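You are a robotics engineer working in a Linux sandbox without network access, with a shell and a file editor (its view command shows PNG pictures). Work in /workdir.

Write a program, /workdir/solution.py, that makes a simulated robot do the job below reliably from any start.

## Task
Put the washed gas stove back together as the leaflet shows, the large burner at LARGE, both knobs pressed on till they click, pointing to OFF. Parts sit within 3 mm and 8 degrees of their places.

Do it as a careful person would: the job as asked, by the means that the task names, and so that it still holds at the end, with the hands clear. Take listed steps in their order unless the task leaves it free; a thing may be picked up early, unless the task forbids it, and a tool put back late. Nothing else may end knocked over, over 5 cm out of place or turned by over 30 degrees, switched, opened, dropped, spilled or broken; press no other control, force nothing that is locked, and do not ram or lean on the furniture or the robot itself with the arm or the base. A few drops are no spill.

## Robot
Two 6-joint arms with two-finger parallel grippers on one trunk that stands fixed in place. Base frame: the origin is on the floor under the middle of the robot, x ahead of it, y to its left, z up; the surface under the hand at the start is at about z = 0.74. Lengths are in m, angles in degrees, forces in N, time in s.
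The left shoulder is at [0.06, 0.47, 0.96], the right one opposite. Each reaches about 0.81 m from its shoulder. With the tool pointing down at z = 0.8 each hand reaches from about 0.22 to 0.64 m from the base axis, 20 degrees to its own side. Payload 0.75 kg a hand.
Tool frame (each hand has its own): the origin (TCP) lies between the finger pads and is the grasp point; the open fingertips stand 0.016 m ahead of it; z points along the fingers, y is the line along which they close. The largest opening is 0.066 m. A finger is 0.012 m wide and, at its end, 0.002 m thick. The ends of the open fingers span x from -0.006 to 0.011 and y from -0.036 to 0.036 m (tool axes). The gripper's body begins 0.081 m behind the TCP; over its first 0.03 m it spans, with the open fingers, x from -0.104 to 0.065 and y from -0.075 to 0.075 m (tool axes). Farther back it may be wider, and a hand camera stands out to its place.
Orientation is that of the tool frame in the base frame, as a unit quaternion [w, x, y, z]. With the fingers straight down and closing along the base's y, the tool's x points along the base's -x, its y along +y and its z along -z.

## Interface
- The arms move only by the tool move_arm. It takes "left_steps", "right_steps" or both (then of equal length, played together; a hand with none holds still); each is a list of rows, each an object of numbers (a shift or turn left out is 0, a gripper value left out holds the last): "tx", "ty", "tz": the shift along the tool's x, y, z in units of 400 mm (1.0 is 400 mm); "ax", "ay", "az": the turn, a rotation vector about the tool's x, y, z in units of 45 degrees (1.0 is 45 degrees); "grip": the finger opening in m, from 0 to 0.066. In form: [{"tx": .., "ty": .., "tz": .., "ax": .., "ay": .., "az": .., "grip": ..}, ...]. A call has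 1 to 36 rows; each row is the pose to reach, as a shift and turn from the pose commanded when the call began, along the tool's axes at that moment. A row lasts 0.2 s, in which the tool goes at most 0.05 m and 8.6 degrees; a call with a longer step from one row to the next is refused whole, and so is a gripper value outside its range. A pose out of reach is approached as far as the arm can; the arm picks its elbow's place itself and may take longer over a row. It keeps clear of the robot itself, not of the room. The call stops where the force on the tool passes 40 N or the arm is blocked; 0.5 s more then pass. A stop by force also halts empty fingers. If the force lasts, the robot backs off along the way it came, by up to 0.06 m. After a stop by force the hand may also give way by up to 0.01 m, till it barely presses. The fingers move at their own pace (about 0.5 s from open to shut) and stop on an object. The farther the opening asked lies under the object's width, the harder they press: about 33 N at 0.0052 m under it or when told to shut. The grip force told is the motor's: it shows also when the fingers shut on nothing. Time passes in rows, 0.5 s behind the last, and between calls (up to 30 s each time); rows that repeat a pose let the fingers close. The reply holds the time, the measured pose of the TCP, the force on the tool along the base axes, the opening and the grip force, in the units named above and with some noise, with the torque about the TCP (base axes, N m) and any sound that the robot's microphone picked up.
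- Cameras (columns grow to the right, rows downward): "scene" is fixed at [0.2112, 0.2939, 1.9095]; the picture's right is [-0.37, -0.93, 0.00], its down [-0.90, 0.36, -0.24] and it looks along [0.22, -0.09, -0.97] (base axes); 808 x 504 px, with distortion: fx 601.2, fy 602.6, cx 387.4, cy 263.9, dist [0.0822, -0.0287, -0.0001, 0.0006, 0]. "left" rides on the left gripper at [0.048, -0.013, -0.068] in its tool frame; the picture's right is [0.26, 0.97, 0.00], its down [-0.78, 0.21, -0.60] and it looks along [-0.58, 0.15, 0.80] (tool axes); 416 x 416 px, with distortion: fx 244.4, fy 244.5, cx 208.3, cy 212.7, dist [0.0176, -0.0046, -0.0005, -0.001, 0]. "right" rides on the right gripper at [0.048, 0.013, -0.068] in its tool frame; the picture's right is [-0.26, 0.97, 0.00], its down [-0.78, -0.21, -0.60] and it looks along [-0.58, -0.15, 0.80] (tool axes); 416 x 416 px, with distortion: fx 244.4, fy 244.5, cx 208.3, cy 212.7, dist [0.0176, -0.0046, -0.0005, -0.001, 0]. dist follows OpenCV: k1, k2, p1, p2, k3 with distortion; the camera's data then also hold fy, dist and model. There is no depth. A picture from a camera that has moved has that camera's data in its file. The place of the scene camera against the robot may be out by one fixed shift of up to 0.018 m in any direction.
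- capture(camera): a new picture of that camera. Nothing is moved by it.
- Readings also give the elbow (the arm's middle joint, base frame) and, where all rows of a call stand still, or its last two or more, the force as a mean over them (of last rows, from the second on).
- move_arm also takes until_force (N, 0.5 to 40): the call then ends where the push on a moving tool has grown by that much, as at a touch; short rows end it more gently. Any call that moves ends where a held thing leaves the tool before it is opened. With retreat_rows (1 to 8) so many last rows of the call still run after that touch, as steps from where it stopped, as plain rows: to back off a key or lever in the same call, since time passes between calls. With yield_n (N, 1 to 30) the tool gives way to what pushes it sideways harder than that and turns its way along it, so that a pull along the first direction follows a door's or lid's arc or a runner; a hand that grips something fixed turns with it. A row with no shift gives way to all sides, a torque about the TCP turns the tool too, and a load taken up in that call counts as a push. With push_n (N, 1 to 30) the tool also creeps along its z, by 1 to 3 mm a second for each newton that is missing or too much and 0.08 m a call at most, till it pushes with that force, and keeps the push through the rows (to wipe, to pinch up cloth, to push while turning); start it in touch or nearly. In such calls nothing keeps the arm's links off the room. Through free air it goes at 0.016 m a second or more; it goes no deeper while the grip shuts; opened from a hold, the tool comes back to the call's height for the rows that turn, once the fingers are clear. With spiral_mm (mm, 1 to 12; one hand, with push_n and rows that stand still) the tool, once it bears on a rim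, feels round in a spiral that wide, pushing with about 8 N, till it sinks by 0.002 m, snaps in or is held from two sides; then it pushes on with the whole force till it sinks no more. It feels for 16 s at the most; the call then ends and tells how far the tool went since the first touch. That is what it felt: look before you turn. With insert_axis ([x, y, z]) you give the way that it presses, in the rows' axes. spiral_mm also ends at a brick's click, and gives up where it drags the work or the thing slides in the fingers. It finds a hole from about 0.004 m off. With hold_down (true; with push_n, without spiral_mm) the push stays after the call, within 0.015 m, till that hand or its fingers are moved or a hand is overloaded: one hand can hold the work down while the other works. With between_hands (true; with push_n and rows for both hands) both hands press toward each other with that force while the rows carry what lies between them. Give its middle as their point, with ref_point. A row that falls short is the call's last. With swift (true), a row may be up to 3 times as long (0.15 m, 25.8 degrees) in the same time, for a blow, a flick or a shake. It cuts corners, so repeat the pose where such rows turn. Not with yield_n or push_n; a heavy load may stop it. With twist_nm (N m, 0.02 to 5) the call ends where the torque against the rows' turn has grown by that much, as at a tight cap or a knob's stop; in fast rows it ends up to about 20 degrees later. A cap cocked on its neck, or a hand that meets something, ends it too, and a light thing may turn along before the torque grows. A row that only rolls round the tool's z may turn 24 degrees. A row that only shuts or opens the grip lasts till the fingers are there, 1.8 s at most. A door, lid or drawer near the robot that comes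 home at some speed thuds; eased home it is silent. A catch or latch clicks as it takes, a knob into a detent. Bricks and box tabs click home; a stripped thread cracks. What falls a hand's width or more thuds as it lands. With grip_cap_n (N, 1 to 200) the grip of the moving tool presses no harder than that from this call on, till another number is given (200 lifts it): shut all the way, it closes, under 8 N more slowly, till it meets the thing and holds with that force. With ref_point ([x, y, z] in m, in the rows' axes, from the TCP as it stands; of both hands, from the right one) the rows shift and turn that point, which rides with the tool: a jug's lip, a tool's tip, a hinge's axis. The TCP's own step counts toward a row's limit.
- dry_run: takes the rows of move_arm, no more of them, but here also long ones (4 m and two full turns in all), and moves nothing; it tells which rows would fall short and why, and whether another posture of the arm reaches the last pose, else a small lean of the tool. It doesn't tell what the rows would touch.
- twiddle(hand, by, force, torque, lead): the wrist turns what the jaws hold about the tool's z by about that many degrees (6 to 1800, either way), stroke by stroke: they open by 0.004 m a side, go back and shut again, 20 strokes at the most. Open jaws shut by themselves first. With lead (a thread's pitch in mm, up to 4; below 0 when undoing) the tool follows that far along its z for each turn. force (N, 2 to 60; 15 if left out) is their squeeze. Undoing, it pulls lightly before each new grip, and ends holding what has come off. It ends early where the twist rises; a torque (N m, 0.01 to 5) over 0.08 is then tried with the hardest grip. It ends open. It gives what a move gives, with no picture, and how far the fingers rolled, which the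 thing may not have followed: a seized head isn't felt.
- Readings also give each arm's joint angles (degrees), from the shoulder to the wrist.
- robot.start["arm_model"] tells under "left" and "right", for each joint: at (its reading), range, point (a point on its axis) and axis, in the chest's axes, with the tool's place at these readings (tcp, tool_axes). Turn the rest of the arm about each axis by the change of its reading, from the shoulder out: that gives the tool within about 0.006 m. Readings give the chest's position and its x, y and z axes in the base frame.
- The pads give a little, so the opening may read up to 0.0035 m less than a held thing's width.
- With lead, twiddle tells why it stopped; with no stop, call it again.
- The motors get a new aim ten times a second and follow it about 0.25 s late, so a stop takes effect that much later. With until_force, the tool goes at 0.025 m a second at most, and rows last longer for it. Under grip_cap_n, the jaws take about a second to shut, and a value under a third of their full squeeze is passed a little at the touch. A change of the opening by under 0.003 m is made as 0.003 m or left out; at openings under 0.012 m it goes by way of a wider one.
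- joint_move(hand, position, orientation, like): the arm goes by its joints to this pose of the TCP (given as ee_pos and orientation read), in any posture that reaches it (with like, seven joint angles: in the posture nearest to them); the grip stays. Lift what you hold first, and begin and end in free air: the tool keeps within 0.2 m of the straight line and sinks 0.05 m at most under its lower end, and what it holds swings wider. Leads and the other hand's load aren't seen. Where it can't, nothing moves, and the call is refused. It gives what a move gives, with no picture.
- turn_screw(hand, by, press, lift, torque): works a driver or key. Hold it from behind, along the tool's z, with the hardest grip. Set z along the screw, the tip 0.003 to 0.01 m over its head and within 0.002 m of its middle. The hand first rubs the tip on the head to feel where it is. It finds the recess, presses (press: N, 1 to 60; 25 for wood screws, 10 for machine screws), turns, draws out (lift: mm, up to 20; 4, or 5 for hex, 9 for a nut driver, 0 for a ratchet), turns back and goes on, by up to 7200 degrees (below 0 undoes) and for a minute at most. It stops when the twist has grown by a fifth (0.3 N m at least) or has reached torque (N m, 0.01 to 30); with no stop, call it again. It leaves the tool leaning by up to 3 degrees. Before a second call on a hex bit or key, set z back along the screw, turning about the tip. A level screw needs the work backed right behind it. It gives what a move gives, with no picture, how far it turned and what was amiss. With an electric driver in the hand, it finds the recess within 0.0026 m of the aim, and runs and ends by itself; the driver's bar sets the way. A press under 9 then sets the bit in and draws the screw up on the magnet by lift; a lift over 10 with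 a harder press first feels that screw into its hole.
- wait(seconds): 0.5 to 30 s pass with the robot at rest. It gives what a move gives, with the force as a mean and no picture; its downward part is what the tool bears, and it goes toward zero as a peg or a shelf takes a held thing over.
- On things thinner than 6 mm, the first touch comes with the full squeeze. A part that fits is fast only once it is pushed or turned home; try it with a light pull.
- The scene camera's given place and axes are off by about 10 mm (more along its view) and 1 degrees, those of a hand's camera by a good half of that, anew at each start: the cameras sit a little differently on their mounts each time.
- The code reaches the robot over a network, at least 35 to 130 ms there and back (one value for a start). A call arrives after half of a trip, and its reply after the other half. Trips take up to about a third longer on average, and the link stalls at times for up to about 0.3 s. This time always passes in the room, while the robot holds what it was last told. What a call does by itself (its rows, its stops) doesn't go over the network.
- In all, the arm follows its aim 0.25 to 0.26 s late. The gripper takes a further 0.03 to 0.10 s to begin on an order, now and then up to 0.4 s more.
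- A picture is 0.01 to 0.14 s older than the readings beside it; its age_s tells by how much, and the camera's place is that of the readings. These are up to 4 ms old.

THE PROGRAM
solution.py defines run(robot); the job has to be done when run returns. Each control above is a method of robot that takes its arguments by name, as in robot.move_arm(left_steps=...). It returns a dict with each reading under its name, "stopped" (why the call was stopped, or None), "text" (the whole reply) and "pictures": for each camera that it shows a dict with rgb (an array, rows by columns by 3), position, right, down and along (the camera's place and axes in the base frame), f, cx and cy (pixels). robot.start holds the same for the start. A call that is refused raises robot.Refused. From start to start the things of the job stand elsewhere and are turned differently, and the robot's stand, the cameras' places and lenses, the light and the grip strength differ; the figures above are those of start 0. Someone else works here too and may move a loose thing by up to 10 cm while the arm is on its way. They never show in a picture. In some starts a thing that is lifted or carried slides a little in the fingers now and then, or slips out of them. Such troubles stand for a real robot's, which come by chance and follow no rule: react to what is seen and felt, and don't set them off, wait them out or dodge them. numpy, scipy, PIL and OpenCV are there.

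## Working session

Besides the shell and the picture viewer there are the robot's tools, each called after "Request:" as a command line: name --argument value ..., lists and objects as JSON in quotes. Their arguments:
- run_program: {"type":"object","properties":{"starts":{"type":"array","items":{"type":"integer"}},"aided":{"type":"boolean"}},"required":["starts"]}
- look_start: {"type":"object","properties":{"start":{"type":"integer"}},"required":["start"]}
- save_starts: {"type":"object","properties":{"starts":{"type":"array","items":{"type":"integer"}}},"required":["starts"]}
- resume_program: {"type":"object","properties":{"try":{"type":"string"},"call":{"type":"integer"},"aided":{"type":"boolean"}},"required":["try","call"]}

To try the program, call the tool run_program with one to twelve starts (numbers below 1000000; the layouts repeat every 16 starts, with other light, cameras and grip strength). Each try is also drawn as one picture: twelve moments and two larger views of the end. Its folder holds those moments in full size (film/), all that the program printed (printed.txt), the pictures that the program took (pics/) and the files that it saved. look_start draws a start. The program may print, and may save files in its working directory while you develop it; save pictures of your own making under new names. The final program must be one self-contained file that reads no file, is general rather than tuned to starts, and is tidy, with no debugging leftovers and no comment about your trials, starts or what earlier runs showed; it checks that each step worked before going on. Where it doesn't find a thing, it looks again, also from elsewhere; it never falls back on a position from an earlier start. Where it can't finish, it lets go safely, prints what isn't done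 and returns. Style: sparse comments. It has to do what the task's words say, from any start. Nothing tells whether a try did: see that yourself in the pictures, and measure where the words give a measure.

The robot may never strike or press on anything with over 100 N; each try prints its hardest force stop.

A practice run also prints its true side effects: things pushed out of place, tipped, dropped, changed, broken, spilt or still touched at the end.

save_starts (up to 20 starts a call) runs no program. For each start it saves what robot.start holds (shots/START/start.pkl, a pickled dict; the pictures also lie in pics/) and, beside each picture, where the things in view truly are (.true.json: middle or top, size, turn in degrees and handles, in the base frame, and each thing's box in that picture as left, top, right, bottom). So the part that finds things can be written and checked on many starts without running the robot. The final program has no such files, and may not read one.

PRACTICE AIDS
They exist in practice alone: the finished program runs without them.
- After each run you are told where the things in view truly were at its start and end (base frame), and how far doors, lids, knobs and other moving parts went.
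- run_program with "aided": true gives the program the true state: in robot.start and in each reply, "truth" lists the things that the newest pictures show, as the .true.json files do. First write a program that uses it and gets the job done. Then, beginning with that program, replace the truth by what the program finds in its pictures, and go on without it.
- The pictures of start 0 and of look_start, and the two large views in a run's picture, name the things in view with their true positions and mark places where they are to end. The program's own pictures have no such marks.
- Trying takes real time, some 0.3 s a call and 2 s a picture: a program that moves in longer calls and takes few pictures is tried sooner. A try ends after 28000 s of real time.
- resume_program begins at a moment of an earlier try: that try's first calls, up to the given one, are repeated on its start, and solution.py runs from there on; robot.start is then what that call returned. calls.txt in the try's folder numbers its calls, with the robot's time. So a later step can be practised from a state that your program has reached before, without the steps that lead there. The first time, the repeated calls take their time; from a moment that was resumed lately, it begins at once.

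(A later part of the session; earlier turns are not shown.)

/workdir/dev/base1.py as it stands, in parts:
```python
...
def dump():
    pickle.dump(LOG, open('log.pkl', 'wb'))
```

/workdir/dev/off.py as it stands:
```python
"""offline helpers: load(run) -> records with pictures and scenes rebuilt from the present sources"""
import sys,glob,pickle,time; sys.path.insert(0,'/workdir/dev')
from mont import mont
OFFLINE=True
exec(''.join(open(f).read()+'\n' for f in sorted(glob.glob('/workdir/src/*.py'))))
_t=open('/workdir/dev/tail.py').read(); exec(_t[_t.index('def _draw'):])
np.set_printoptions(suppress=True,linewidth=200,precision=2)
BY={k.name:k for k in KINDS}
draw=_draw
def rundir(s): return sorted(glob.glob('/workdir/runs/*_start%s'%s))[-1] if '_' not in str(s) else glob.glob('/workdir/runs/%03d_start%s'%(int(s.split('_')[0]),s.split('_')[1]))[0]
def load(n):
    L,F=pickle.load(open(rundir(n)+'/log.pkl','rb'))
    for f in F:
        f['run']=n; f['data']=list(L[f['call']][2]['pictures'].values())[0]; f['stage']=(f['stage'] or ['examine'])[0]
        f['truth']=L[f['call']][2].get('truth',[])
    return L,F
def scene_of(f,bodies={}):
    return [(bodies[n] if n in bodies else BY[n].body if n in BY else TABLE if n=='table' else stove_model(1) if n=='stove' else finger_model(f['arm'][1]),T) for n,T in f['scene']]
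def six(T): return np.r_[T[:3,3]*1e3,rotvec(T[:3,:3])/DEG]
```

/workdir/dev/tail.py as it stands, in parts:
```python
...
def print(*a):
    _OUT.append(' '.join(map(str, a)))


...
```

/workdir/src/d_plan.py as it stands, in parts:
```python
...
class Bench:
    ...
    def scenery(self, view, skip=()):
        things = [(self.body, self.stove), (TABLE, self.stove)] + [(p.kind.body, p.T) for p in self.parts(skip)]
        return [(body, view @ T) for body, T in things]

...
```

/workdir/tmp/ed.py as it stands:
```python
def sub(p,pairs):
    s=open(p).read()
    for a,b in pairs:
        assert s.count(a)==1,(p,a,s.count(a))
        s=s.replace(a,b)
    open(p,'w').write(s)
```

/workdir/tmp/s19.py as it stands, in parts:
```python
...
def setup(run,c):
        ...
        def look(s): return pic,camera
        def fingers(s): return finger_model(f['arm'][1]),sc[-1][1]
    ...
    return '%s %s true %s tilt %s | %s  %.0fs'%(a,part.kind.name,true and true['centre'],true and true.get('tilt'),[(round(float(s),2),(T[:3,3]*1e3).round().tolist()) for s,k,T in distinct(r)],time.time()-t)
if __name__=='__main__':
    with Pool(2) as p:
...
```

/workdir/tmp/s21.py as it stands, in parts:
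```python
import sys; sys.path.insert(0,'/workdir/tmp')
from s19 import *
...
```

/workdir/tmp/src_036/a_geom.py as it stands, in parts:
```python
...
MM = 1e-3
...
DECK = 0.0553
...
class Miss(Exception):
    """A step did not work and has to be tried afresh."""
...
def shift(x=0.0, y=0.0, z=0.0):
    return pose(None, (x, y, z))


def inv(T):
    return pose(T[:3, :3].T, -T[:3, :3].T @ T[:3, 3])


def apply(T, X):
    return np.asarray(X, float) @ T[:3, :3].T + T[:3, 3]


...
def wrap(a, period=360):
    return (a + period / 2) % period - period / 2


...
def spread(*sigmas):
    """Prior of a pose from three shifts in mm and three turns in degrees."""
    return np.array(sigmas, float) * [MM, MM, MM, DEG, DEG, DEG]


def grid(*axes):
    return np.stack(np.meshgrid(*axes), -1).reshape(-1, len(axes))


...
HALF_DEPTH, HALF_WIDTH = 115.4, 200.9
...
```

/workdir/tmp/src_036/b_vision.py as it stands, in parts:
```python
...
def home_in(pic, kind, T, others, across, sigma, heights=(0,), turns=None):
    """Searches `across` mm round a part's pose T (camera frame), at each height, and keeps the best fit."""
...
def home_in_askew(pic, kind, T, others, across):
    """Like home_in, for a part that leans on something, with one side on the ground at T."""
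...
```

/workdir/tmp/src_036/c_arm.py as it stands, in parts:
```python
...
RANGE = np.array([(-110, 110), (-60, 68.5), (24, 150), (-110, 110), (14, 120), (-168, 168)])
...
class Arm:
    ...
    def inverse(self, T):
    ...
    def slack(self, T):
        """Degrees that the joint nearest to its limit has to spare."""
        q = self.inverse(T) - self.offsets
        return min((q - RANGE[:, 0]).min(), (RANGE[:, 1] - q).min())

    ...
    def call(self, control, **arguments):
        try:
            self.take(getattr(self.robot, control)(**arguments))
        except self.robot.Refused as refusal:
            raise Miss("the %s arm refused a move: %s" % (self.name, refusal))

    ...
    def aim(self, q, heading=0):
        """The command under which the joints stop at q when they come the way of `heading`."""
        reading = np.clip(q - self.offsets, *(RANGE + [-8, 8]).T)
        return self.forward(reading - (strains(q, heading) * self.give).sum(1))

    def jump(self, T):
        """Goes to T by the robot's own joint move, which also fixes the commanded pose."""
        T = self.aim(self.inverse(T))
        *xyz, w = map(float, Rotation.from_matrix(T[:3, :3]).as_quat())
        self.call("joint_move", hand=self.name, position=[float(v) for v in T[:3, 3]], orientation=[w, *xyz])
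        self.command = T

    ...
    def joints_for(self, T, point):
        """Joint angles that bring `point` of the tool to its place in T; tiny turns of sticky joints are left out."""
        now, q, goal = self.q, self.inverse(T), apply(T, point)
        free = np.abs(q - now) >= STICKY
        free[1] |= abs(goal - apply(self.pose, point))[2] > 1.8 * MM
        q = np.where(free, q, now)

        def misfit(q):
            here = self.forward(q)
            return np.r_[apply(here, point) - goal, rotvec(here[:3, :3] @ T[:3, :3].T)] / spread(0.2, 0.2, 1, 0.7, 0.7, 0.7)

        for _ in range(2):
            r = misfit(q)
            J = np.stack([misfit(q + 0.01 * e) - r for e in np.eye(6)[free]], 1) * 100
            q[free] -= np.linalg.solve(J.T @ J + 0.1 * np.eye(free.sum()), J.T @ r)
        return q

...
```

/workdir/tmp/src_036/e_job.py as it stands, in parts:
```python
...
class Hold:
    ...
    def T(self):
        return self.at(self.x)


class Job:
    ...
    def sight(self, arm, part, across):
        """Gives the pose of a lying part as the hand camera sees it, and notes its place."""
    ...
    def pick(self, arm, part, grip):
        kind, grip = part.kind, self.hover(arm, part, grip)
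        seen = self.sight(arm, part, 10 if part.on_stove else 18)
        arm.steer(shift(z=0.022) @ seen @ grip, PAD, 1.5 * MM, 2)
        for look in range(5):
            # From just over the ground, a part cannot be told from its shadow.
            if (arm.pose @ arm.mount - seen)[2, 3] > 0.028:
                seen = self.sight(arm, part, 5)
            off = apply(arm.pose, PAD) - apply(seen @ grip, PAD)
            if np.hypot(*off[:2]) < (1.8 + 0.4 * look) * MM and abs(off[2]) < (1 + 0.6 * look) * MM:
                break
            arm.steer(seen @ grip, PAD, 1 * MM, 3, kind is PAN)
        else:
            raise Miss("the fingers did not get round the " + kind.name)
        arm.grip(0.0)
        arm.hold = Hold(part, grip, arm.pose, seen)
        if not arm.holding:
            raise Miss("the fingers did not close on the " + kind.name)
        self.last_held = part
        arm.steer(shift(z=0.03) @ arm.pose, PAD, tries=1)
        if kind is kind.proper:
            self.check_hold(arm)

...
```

```bash
cd /workdir; cat tmp/ed.py; cat dev/build.sh; cat > tmp/e40.py <<'EOF'
import sys; sys.path.insert(0,'/workdir/tmp')
from ed import sub
sub('/workdir/src/c_arm.py',[
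("""        reading = np.clip(q - self.offsets, *(RANGE + [-8, 8]).T)
""","""        reading = np.clip(q - self.offsets, *np.clip(RANGE + [-8, 8], -172, 172).T)
"""),
("""        self.call("joint_move", hand=self.name, position=[float(v) for v in T[:3, 3]], orientation=[w, *xyz])
""","""        like = np.insert(self.inverse(T) * [-self.side, 1, 1, -self.side, 1, -self.side], 2, 0).tolist()
        self.call("joint_move", hand=self.name, position=T[:3, 3].tolist(), orientation=[w, *xyz], like=like)
"""),
("""        now, q, goal = self.q, self.inverse(T), apply(T, point)
""","""        now, goal = self.q, apply(T, point)
        q = now + wrap(self.inverse(T) - now)
"""),
])
sub('/workdir/src/e_job.py',[
("""        seen = self.sight(arm, part, 10 if part.on_stove else 18)
""","""        seen = self.sight(arm, part, 10 if part.on_stove else 18)
        if arm.slack(seen @ grip) < -6:
            raise Miss("the %s has to be taken another way" % kind.name)
"""),
])
EOF
python3 tmp/e40.py; grep -h "SEARCH" runs/03[456]_*/trace.txt | wc -l; grep "SEARCH" runs/03[456]_*/trace.txt | grep base | cut -c1-200
```

```text
def sub(p,pairs):
    s=open(p).read()
    for a,b in pairs:
        assert s.count(a)==1,(p,a,s.count(a))
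        s=s.replace(a,b)
    open(p,'w').write(s)
#!/bin/bash
# build.sh [dev|final] [extra.py]
cd /workdir
out=solution.py; : > $out
for f in src/*.py $2; do [ -s $out ] && printf '\n\n' >> $out; cat $f >> $out; done
[ "$1" = dev ] && cat dev/tail.py >> $out
python3 -m py_compile $out && wc -l $out
264
runs/034_start5614/trace.txt:123 SEARCH large burner base [435.3 -58.8 830.4] [(2.0, [432.0, -59.0, 747.0])]
runs/034_start5614/trace.txt:189 SEARCH small burner base [531.3  43.6 863. ] [(1.94, [529.0, 46.0, 801.0]), (1.33, [578.0, 61.0, 801.0]), (1.23, [502.0, 10.0, 801.0]), (1.21, [543.0, -33.0, 801.0]), 
runs/034_start5615/trace.txt:165 SEARCH large burner base [561.2 211.9 845.3] [(1.96, [559.0, 212.0, 801.0]), (1.41, [605.0, 240.0, 801.0]), (1.3, [517.0, 144.0, 801.0]), (1.18, [603.0, 196.0, 801.0])
runs/034_start5615/trace.txt:249 SEARCH small burner base [543.2 142.4 860. ] [(1.41, [574.0, 72.0, 801.0]), (1.11, [558.0, 192.0, 808.0]), (1.1, [526.0, 128.0, 801.0])]
runs/034_start5616/trace.txt:129 SEARCH large burner base [614.1 235.  845.6] [(1.59, [538.0, 248.0, 801.0]), (1.27, [689.0, 220.0, 801.0]), (1.27, [614.0, 242.0, 807.0]), (1.2, [545.0, 309.0, 801.0])
runs/034_start5616/trace.txt:141 SEARCH large burner base [614.1 235.  845.6] [(1.72, [537.0, 248.0, 801.0]), (1.29, [613.0, 242.0, 807.0]), (1.27, [688.0, 220.0, 801.0]), (1.17, [570.0, 221.0, 801.0]
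runs/034_start5616/trace.txt:153 SEARCH large burner base [614.1 235.  845.6] [(1.81, [614.0, 238.0, 810.0]), (1.49, [539.0, 248.0, 801.0]), (1.28, [690.0, 218.0, 801.0]), (1.19, [571.0, 221.0, 801.0]
runs/034_start5616/trace.txt:207 SEARCH small burner base [484.5 170.9 861.6] [(1.65, [484.0, 174.0, 808.0]), (1.53, [487.0, 140.0, 801.0])]
runs/034_start5617/trace.txt:147 SEARCH large burner base [549.8 188.5 839.8] [(1.97, [545.0, 193.0, 801.0]), (1.76, [535.0, 261.0, 801.0]), (1.32, [593.0, 172.0, 801.0]), (1.29, [625.0, 214.0, 801.0]
runs/034_start5617/trace.txt:193 SEARCH small burner base [570.6  96.2 861.8] [(1.7, [644.0, 165.0, 801.0]), (1.67, [570.0, 97.0, 806.0]), (1.61, [585.0, 175.0, 801.0]), (1.6, [569.0, 36.0, 801.0]), (
runs/034_start5617/trace.txt:210 SEARCH small burner base [570.6  96.2 861.8] [(1.45, [609.0, 163.0, 801.0]), (1.44, [556.0, 50.0, 801.0]), (1.27, [528.0, 133.0, 801.0]), (1.26, [587.0, 20.0, 801.0]),
runs/034_start5617/trace.txt:223 SEARCH small burner base [570.6  96.2 861.8] [(1.55, [568.0, 161.0, 801.0]), (1.44, [607.0, 166.0, 801.0]), (1.3, [585.0, 21.0, 801.0]), (1.29, [638.0, 160.0, 802.0]),
runs/034_start5617/trace.txt:236 SEARCH small burner base [570.6  96.2 861.8] [(1.64, [543.0, 30.0, 802.0]), (1.53, [567.0, 161.0, 801.0]), (1.36, [639.0, 160.0, 801.0]), (1.32, [602.0, 167.0, 801.0])
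runs/034_start5617/trace.txt:255 SEARCH small burner base [570.6  96.2 861.8] [(1.67, [570.0, 97.0, 806.0]), (1.62, [568.0, 37.0, 801.0]), (1.54, [566.0, 160.0, 801.0]), (1.29, [610.0, 165.0, 802.0]),
runs/034_start5619/trace.txt:498 SEARCH large burner base [570.    5.  836.6] [(1.94, [570.0, 4.0, 801.0])]
runs/035_start5614/trace.txt:119 SEARCH large burner base [436.  -60.3 830.9] [(1.98, [433.0, -61.0, 747.0])]
runs/035_start5614/trace.txt:192 SEARCH small burner base [531.7   3.  865.9] [(1.78, [532.0, 4.0, 801.0]), (1.58, [574.0, -54.0, 801.0]), (1.39, [501.0, 30.0, 801.0]), (1.21, [546.0, 43.0, 800.0]), (
runs/035_start5616/trace.txt:109 SEARCH large burner base [616.1 235.  846.8] [(1.81, [617.0, 238.0, 804.0]), (1.49, [678.0, 218.0, 801.0]), (1.48, [539.0, 250.0, 801.0]), (1.25, [701.0, 266.0, 802.0]
runs/035_start5616/trace.txt:157 SEARCH small burner base [489.4 171.9 862.6] [(1.72, [486.0, 169.0, 799.0]), (1.55, [489.0, 203.0, 801.0]), (1.52, [489.0, 131.0, 801.0]), (1.17, [515.0, 182.0, 801.0]
runs/035_start5617/trace.txt:162 SEARCH large burner base [547.7 185.2 840.3] [(1.97, [541.0, 188.0, 801.0]), (1.75, [489.0, 159.0, 801.0]), (1.72, [542.0, 250.0, 801.0]), (1.32, [594.0, 171.0, 801.0]
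runs/035_start5617/trace.txt:213 SEARCH small burner base [566.8  96.6 860. ] [(1.79, [575.0, 98.0, 802.0]), (1.72, [536.0, 55.0, 801.0]), (1.54, [567.0, 161.0, 801.0]), (1.48, [640.0, 30.0, 798.0]), 
runs/035_start5618/trace.txt:315 SEARCH large burner base [491.9  57.8 834.7] [(1.42, [547.0, 104.0, 801.0]), (1.42, [500.0, 5.0, 801.0]), (1.3, [554.0, -1.0, 801.0]), (1.17, [496.0, 88.0, 801.0]), (1
runs/035_start5618/trace.txt:328 SEARCH large burner base [491.9  57.8 834.7] [(1.49, [487.0, 7.0, 801.0]), (1.36, [554.0, 124.0, 800.0]), (1.31, [552.0, -0.0, 801.0]), (1.27, [492.0, 83.0, 801.0])]
runs/035_start5618/trace.txt:349 SEARCH large burner base [491.9  57.8 834.7] [(1.58, [492.0, 17.0, 801.0]), (1.4, [555.0, 121.0, 802.0]), (1.35, [552.0, -1.0, 801.0]), (1.17, [496.0, 88.0, 801.0])]
runs/035_start5618/trace.txt:370 SEARCH large burner base [491.9  57.8 834.7] [(1.6, [492.0, 16.0, 801.0]), (1.36, [559.0, 122.0, 802.0]), (1.34, [553.0, -1.0, 801.0]), (1.23, [496.0, 88.0, 801.0])]
runs/035_start5618/trace.txt:403 SEARCH large burner base [491.9  57.8 834.7] [(1.33, [553.0, -1.0, 801.0]), (1.31, [560.0, 121.0, 802.0]), (1.3, [500.0, 4.0, 801.0]), (1.23, [497.0, 88.0, 801.0])]
runs/035_start5618/trace.txt:424 SEARCH large burner base [491.9  57.8 834.7] [(1.46, [488.0, 7.0, 801.0]), (1.31, [552.0, -0.0, 801.0]), (1.29, [547.0, 103.0, 801.0]), (1.21, [496.0, 89.0, 801.0]), (
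runs/035_start5618/trace.txt:451 SEARCH large burner base [491.9  57.8 834.7] [(1.38, [555.0, -2.0, 801.0]), (1.35, [552.0, 123.0, 800.0]), (1.21, [497.0, 32.0, 801.0]), (1.18, [498.0, 89.0, 801.0])]
runs/035_start5618/trace.txt:488 SEARCH large burner base [491.9  57.8 834.7] [(1.4, [551.0, 123.0, 800.0]), (1.31, [552.0, -0.0, 801.0]), (1.27, [494.0, 27.0, 801.0]), (1.26, [493.0, 103.0, 801.0])]
runs/035_start5618/trace.txt:501 SEARCH large burner base [491.9  57.8 834.7] [(1.55, [492.0, 16.0, 801.0]), (1.33, [552.0, -1.0, 801.0]), (1.22, [559.0, 120.0, 801.0]), (1.2, [506.0, 80.0, 801.0])]
runs/035_start5618/trace.txt:528 SEARCH large burner base [491.9  57.8 834.7] [(1.32, [552.0, -0.0, 801.0]), (1.32, [493.0, 103.0, 801.0]), (1.26, [494.0, 28.0, 801.0]), (1.22, [547.0, 103.0, 801.0])]
runs/035_start5618/trace.txt:560 SEARCH large burner base [491.9  57.8 834.7] [(1.44, [493.0, 29.0, 801.0]), (1.38, [559.0, 122.0, 802.0]), (1.35, [553.0, -1.0, 801.0]), (1.32, [493.0, 103.0, 801.0])]
runs/035_start5618/trace.txt:587 SEARCH large burner base [491.9  57.8 834.7] [(1.54, [492.0, 17.0, 801.0]), (1.38, [558.0, 122.0, 802.0]), (1.34, [552.0, -0.0, 801.0]), (1.25, [493.0, 103.0, 801.0])]
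runs/035_start5618/trace.txt:608 SEARCH small burner base [506.4 544.9 854.6] [(1.84, [507.0, 545.0, 746.0])]
runs/035_start5619/trace.txt:194 SEARCH large burner base [532.  -42.2 836.8] []
runs/035_start5619/trace.txt:213 SEARCH large burner base [532.  -42.2 836.8] []
runs/035_start5619/trace.txt:232 SEARCH large burner base [532.  -42.2 836.8] []
runs/035_start5619/trace.txt:251 SEARCH large burner base [532.  -42.2 836.8] []
runs/035_start5619/trace.txt:278 SEARCH large burner base [532.  -42.2 836.8] []
runs/035_start5619/trace.txt:305 SEARCH large burner base [532.  -42.2 836.8] []
runs/035_start5619/trace.txt:324 SEARCH large burner base [532.  -42.2 836.8] []
runs/035_start5619/trace.txt:357 SEARCH large burner base [532.  -42.2 836.8] []
runs/035_start5619/trace.txt:381 SEARCH large burner base [532.  -42.2 836.8] []
runs/035_start5619/trace.txt:409 SEARCH large burner base [532.  -42.2 836.8] []
runs/035_start5619/trace.txt:445 SEARCH large burner base [461.9   7.1 774.9] [(1.83, [457.0, -37.0, 746.0])]
runs/035_start5620/trace.txt:197 SEARCH small burner base [598.4 -56.3 861.7] [(1.61, [563.0, -30.0, 801.0]), (1.55, [553.0, -62.0, 801.0]), (1.51, [597.0, -59.0, 805.0]), (1.36, [660.0, -16.0, 800.0]
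runs/036_start5622/trace.txt:142 SEARCH large burner base [618.3 235.4 843.6] [(1.68, [657.0, 312.0, 798.0]), (1.64, [579.0, 310.0, 801.0]), (1.47, [545.0, 274.0, 801.0]), (1.42, [671.0, 180.0, 798.0]
runs/036_start5622/trace.txt:157 SEARCH large burner base [618.3 235.4 843.6] [(1.77, [656.0, 312.0, 799.0]), (1.6, [575.0, 310.0, 801.0]), (1.53, [674.0, 174.0, 800.0]), (1.36, [554.0, 232.0, 801.0])
runs/036_start5622/trace.txt:173 SEARCH large burner base [618.3 235.4 843.6] [(1.69, [574.0, 310.0, 801.0]), (1.57, [547.0, 207.0, 801.0]), (1.49, [674.0, 179.0, 800.0]), (1.46, [542.0, 268.0, 801.0]
runs/036_start5622/trace.txt:185 SEARCH large burner base [618.3 235.4 843.6] [(1.6, [576.0, 310.0, 801.0]), (1.5, [662.0, 310.0, 800.0]), (1.48, [545.0, 274.0, 801.0]), (1.42, [542.0, 222.0, 801.0]),
runs/036_start5622/trace.txt:203 SEARCH large burner base [618.3 235.4 843.6] [(1.69, [657.0, 311.0, 799.0]), (1.53, [576.0, 310.0, 801.0]), (1.48, [670.0, 176.0, 799.0]), (1.47, [548.0, 279.0, 801.0]
runs/036_start5622/trace.txt:218 SEARCH large burner base [618.3 235.4 843.6] [(1.63, [579.0, 310.0, 801.0]), (1.49, [675.0, 182.0, 800.0]), (1.44, [680.0, 297.0, 801.0]), (1.42, [542.0, 265.0, 801.0]
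runs/036_start5622/trace.txt:230 SEARCH large burner base [618.3 235.4 843.6] [(1.74, [657.0, 311.0, 799.0]), (1.56, [577.0, 310.0, 801.0]), (1.49, [676.0, 181.0, 800.0]), (1.48, [544.0, 271.0, 801.0]
runs/036_start5622/trace.txt:247 SEARCH large burner base [618.3 235.4 843.6] [(1.64, [579.0, 311.0, 801.0]), (1.49, [547.0, 207.0, 801.0]), (1.49, [696.0, 214.0, 796.0]), (1.45, [679.0, 298.0, 801.0]
runs/036_start5622/trace.txt:259 SEARCH large burner base [618.3 235.4 843.6] [(1.63, [579.0, 310.0, 801.0]), (1.61, [657.0, 307.0, 801.0]), (1.53, [540.0, 220.0, 801.0]), (1.45, [671.0, 180.0, 798.0]
runs/036_start5622/trace.txt:271 SEARCH large burner base [618.3 235.4 843.6] [(1.82, [672.0, 171.0, 801.0]), (1.63, [540.0, 220.0, 801.0]), (1.53, [577.0, 310.0, 801.0]), (1.48, [663.0, 303.0, 801.0]
runs/036_start5622/trace.txt:287 SEARCH large burner base [618.3 235.4 843.6] [(1.59, [682.0, 294.0, 801.0]), (1.52, [671.0, 178.0, 798.0]), (1.49, [575.0, 310.0, 801.0]), (1.48, [546.0, 276.0, 801.0]
runs/036_start5622/trace.txt:322 SEARCH large burner base [618.3 235.4 843.6] [(1.77, [657.0, 311.0, 799.0]), (1.6, [579.0, 310.0, 801.0]), (1.45, [542.0, 266.0, 801.0]), (1.43, [676.0, 188.0, 800.0])
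runs/036_start5623/trace.txt:173 SEARCH large burner base [348.3  22.6 843.4] [(2.03, [346.0, 24.0, 746.0])]
runs/036_start5623/trace.txt:223 SEARCH small burner base [541.8 259.  861.3] [(1.72, [524.0, 203.0, 800.0]), (1.6, [546.0, 325.0, 801.0]), (1.56, [507.0, 282.0, 801.0]), (1.22, [577.0, 332.0, 801.0])
runs/036_start5624/trace.txt:184 SEARCH large burner base [507.6 262.  856. ] [(1.99, [509.0, 271.0, 801.0]), (1.49, [554.0, 319.0, 801.0]), (1.35, [505.0, 196.0, 801.0]), (1.21, [465.0, 259.0, 801.0]
runs/036_start5624/trace.txt:234 SEARCH small burner base [539.   15.6 861.4] [(1.75, [550.0, 20.0, 805.0]), (1.67, [534.0, -27.0, 801.0]), (1.47, [507.0, 27.0, 801.0]), (1.39, [523.0, 92.0, 801.0]), 
```

```bash
cd /workdir; cat > tmp/s23.py <<'EOF'
import sys; sys.path.insert(0,'/workdir/tmp')
from s19 import *
def dbg(a):
    run,c=a.split(':'); j,part,now,true=setup(run,int(c)); bench=j.bench; kind=part.kind; arm=j.arms[0]
    pic,camera=arm.look(); others = bench.scenery(inv(camera)) + [arm.fingers()]
    place = apply(inv(bench.stove), part.T[:3, 3]) * [1, 1, 0]; steps = np.arange(-2, 3) * 0.03; out=[]
    for x, y, _ in place + grid(steps, steps, [0]):
        W=bench.stove @ shift(x, y, -DECK * (abs(x) > HALF_DEPTH * MM or abs(y) > HALF_WIDTH * MM))
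        start = inv(camera) @ W
        tries = [(shape, *home_in(pic, shape, start, others, 15, spread(4, 4, 1.5, 0.5, 0.5, 8)), 0.1 * (shape is not kind)) for shape in [kind] + kind.falls]
        for shape, T, fit, doubt in tries + [(kind, *home_in_askew(pic, kind, start, others, 15), 0.1)]:
            out.append((([kind]+kind.falls).index(shape),T,fit.match[0],fit.seen[0],doubt))
    return a,out
if __name__=='__main__':
    import glob
    L=[]
    for f in sorted(glob.glob('/workdir/runs/03[456]_*/trace.txt')):
        seen={}
        for l in open(f):
            if 'SEARCH' in l and 'base' in l:
                key=l[11:l.index(']')]
                seen[key]=seen.get(key,0)+1
                if seen[key]<=2: L.append(f.split('/')[-2].replace('start','')+':'+l[:3].strip())
    print(len(L))
    with Pool(2) as p: R=p.map(dbg,L,1)
    pickle.dump(R,open('/workdir/tmp/s23.pkl','wb'))
EOF
time OMP_NUM_THREADS=1 OPENBLAS_NUM_THREADS=1 python3 tmp/s23.py
```

```text
30
Still running in the background as job /tmp/bash_jobs.1000/b3a242b6e36d (pid 14560).
```

```bash
cd /workdir; cat tmp/drop4.py; cat dev/tail.py; cat tmp/s13.py
```

```text
# dev only: lets parts go at a random place on their way
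_rng, _did, _bad = [], set(), set()
_follow0, _fit_part0, _do_step0 = Arm.follow, Job.fit_part, Job.do_step
_arm = []
def _follow(a, path, grip=None, touching=False):
    if _arm and a.hold and len(path) > 8:
        _arm.clear()
        k = int(len(path) * _rng[0].uniform(0.35, 1.0))
        kind = a.hold.part.kind
        a.send([a.aim(q) for q in path[:k]])
        a.grip(0.066 if kind.width > 0.03 else 0.04)
        _p('DROP', kind.name, (a.pose @ a.hold.T)[:3, 3] * 1e3)
        raise Miss('dropped')
    return _follow0(a, path, grip, touching)
Arm.follow = _follow
def _fit_drop(j, arm, part, side):
    if not _rng: _rng.append(np.random.default_rng(int(j.robot.start['pictures']['scene']['rgb'].sum())))
    if (part.kind, side) not in _did and _rng[0].random() < {KNOB: 1.0, SUPPORT: 0.7, PAN: 0.5}.get(part.kind, 0.3):
        _arm.append(1)
    _did.add((part.kind, side))
    return _fit_part0(j, arm, part, side)
Job.fit_part = _fit_drop
def _step(j, kind, side):
    if side in _bad and kind is not KNOB: return
    try:
        _do_step0(j, kind, side)
    except Miss as m:
        print('FAILED', kind.name, m); _bad.add(side)
Job.do_step = _step
_how = how_it_lies
def how_it_lies(pic, kind, T, others):
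    shape, U = _how(pic, kind, T, others)
    _p('  EXAMINE', kind.name, '->', ([kind] + kind.falls).index(shape), 'lean %.0f' % lean_of(_J[0].out.pose @ _J[0].out.mount @ U), (_J[0].out.pose @ _J[0].out.mount @ U)[:3, 3] * 1e3, 'KEPT' if U is T else '')
    return shape, U
_right = Bench.righting
def _righting(b, arms, part):
    leg = _right(b, arms, part)
    _p('RIGHT', 'anyhow' * (len(part.kind.grips) > 2), 'from', part.T[:2, 3] * 1e3, *(('to', apply(leg.end, PAD) * 1e3, 'lean %.0f' % lean_of(leg.end @ inv(leg.grip) @ part.kind.lie)) if leg.arm else ['NONE']))
    return leg
Bench.righting = _righting


# ================= development wrapper =================
import pickle as _pk, traceback as _tb, time as _time
_LOG, _FITS, _J, _SNAP = [], [], [], []
np.set_printoptions(suppress=True, linewidth=200, precision=1)


class _Rec:
    def __init__(s, robot):
        s._r, s.start, s.Refused = robot, robot.start, robot.Refused
        _LOG.append(('start', {}, robot.start))

    def __getattr__(s, name):
        def call(**kw):
            r = getattr(s._r, name)(**kw)
            _LOG.append((name, kw, r))
            if name != 'capture':
                extra = [l for l in r['text'].split('\n') if l and not l.startswith(('left_', 'right_', 'chest', 'clock', 'left joints', 'right joints', 'stops so', 'truth'))]
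                if extra or r['stopped']: _p('   !!', r['stopped'], extra)
            return r
        return call


def _p(*a):
    print('%3d' % (len(_LOG) - 1), *a)


def _wrap(cls, name, after=None, before=None):
    f = getattr(cls, name)
    def g(*a, **k):
        if before: before(*a, **k)
        try:
            r = f(*a, **k)
        except Miss as e:
            if name in ('sight', 'watch', 'check_hold'): _p('  MISS', name, e, _m())
            raise
        if after: after(r, *a, **k)
        return r
    setattr(cls, name, g)


def _best(call):
    F = [f for f in _FITS if f.call == call]; F = [f for f in F if f.stage == F[-1].stage and len(f.match) == len(F[-1].match)]
    if F[-1].stage == ['watch']: return max(F, key=lambda f: f.match[1:] @ np.sqrt(f.seen[1:]))
    return max(F, key=lambda f: f.match[0]) if F[-1].stage in (['sight'], ['check_hold'], ['search_round']) else F[-1]


def _m():
    f = _best(_FITS[-1].call)
    return 'm ' + ' '.join('%.2f/%d' % ms for ms in zip(f.match, f.seen))


def _six(T):
    return '%s %s' % (T[:3, 3] * 1e3, rotvec(T[:3, :3]) / DEG)


_DONE = []


def _compact():
    if _FITS:
        f = _best(_FITS[-1].call)
        if 'OFFLINE' not in globals(): cv2.imwrite('fit%03d.jpg' % f.call, _draw(f)[..., ::-1], [1, 85])
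        _DONE.append(dict(call=f.call, stage=f.stage, cam=f.cam, arm=getattr(f, 'arm', None), match=f.match, seen=f.seen, scene=[(_name(b), T) for b, T in f.scene]))
        _FITS.clear()


def _fit_after(r, f, pic, *a, **k):
    f.pic, f.call = pic, len(_LOG) - 1
    _FITS.append(f)
    if len(_FITS) > 1 and _FITS[-2].call != f.call: _FITS.pop(); _compact(); _FITS.append(f)
    import sys
    f.stage = [fr.name for fr in _tb.extract_stack() if fr.name in ('sight', 'watch', 'check_hold', 'calibrate', 'find_fingers', 'survey', 'start_up', 'search_round')][-1:]
    f.cam = None
    if _J and _J[0].out is not None:
        f.cam = _J[0].out.pose @ _J[0].out.mount
        f.arm = (_J[0].out.name, _J[0].out.opening, _J[0].out.hold is not None)


def _name(body):
    for k in KINDS:
        if body is k.body: return k.name
    return 'table' if body is TABLE else 'stove' if len(body) > 8 else 'fingers'


def _watch(r, j, arm, part, side, *a, **k):
    _SNAP[-1]['watches'].append(dict(call=len(_LOG) - 1, held=arm.hold is not None, opening=arm.opening, loose=a[1] if len(a) > 1 else False, seat_off=(inv(j.bench.seat(part.kind, side)) @ r)[:3, 3], off=(inv(j.bench.guide(part.kind, side)) @ r)[:3, 3], stack=[p.T.copy() for p in j.bench.fitted[side]])) if _SNAP else 0
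    o = inv(j.bench.seat(part.kind, side)) @ r; c = j.bench.seat(part.kind, side)
    _p('  watch' if arm.hold else '  CHECK', o[:3, 3] * 1e3, 'lean %.1f' % lean_of(o), 'yaw %.1f' % wrap(yaw_of(o), part.kind.period) if part.kind.period else '', 'err', _six(inv(c) @ a[0].error @ c), _m(), 'F', arm.reply[arm.name + '_contact_force'], arm.hold.x / spread(1, 1, 1, 1, 1, 1) if arm.hold else '')


_wrap(Fit, '__init__', _fit_after)
_wrap(Job, 'find_fingers', lambda r, j, arm: _p('fingers', _six(arm.mount), _m()))
_wrap(Job, 'solve_offsets', lambda r, j: _p(' view', j.views[-1][0].offsets, _m(), _six(inv(j.views[-1][0].forward(j.views[-1][1] + j.views[-1][0].offsets) @ j.views[-1][0].mount @ j.views[-1][2]) @ j.bench.stove)))
_wrap(Job, '__init__', lambda r, j, *a: _J.append(j))
_wrap(Job, 'start_up', lambda r, j: (0, _p('stove', _six(j.bench.stove), [a.give[:, 2].round(2).tolist() for a in j.arms])))
_wrap(Job, 'survey', lambda r, j, *a: _p('survey', [(p.kind.name, *(p.T[:2, 3] * 1e3).round().astype(int).tolist()) for p in j.bench.loose]))
_wrap(Job, 'pick', None, lambda j, arm, part, grip: _p('PICK', part.kind.name, arm.name, 'tilt %.0f' % (180 - lean_of(grip)), 't=%.0f' % max(a.reply['clock'] for a in j.arms)))
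_wrap(Job, 'sight', lambda r, j, arm, part, *a, **k: _p('  sight', (inv(part.T) @ r)[:3, 3] * 1e3, 'z %.1f' % ((r[2, 3] - BOARD_Z) * 1e3), 'pad', apply(inv(r) @ arm.pose, PAD) * 1e3, _m()))
_wrap(Job, 'check_hold', lambda r, j, arm, *a: a or _p('  hold', arm.hold.x / spread(1, 1, 1, 1, 1, 1), 'lean %.1f' % lean_of(arm.pose @ arm.hold.T), 'w %.1f' % (arm.opening * 1e3), 'm %.2f' % arm.hold.match))
_wrap(Job, 'watch', _watch)
_wrap(Job, 'fit_part', None, lambda j, arm, part, side: _SNAP.append(dict(watches=[], stove=j.bench.stove.copy(), large=j.bench.large, side=side, kind=part.kind.name, arm=arm.name,
      loose=[(p.kind.name, p.T.copy()) for p in j.bench.loose if p is not part], fitted={s: [(p.kind.name, p.T.copy()) for p in P] for s, P in j.bench.fitted.items()},
      offsets=arm.offsets.copy(), mount=arm.mount, hold={k: v for k, v in vars(arm.hold).items() if k != 'part'})))
_wrap(Job, 'inspect', lambda r, j, arm, part, side: _p('  INSPECT', r, 'bias', part.bias[:2] * 1e3, 'tilt %.0f' % (180 - lean_of(arm.pose)), [((inv(j.bench.seat(p.kind, side)) @ p.T)[:2, 3] * 1e3).round(1).tolist() for p in j.bench.fitted[side]]))
_js = jet_shows
def jet_shows(*a):
    r = _js(*a); _p('  jet', r); return r
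_wrap(Job, 'search_round', lambda r, j, part, *a: _p('SEARCH', part.kind.name, part.T[:3, 3] * 1e3, [(round(float(s), 2), (T[:3, 3] * 1e3).round().tolist()) for s, k, T in distinct(r)]))
_wrap(Job, 'put_down', lambda r, j, arm, part, spot: _p('PUT', spot[:3, 3] * 1e3))
_wrap(Arm, 'push', lambda r, a, f: _p('  push', f, a.force, a.clicked))
_wrap(Arm, 'feel', lambda r, a, *x: _p('  feel', a.force))
_run = run
_print = print
_OUT = []


def print(*a):
    _OUT.append(' '.join(map(str, a)))


def run(robot):
    t0 = _time.process_time()
    try:
        robot = _Rec(robot)
        _run(robot)
        robot.capture(camera='scene')
    except Exception:
        print(_tb.format_exc())
    finally:
        print('cpu %.0f s, pictures %d' % (_time.process_time() - t0, sum(l[0] == 'capture' for l in _LOG)))
        _print('\n'.join([l[:200] for l in _OUT if not l[:3].strip().isdigit() or 'MISS' in l][-5:]))
        if 'OFFLINE' not in globals():
            open('trace.txt', 'w').write('\n'.join(_OUT) + '\n')
            _compact()
            _pk.dump((_LOG, _DONE), open('log.pkl', 'wb'))
            _pk.dump(_SNAP, open('snap.pkl', 'wb'))


def _draw(f, k=2):
    im = cv2.resize((255 * (f.pic.rgb / 255.) ** 0.7).astype(np.uint8), None, fx=k, fy=k, interpolation=cv2.INTER_CUBIC)
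    for i in range(len(f.match)):
        o = Outline(f.pic, f.scene, i)
        for u, v in (o.uv + 0.5) * k - 0.5:
            cv2.circle(im, (int(round(u * 8)), int(round(v * 8))), 6, [(0, 255, 0), (255, 0, 255), (0, 255, 255), (255, 255, 0)][i % 4], -1, cv2.LINE_AA, 3)
    return im[::-1, ::-1] if im.shape[0] == im.shape[1] else im
import sys,pickle,glob,re; import numpy as np
for d in sys.argv[1:]:
    L,F=pickle.load(open(d+'/log.pkl','rb')); tr=open(d+'/trace.txt').read().split('\n')
    print(d)
    for i,l in enumerate(tr):
        if ' DROP' in l:
            c=int(l[:3]); name=l[9:l.index(' [')]; at=np.array(l[l.index('[')+1:-1].split(),float)*1e-3
            j=[j for j in range(c,len(L)) if L[j][0]=='capture' and L[j][1]['camera']=='scene'][0]
            T=[t for t in L[j][2].get('truth',[]) if name in t['name']]
            t=min(T,key=lambda t:np.linalg.norm(t['centre'][:2]-at[:2])) if T else None
            rest=[]
            for x in tr[i+2:]:
                if 'INSPECT True' in x or 'FAILED' in x: break
                rest.append(x)
            print('  ',c,name,at,'->',t and (t['centre'],t.get('tilt')),'OK' if 'INSPECT' in x else 'FAIL','retries',sum('Trying' in r for r in rest),'rightings',sum('RIGHT' in r for r in rest))
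```

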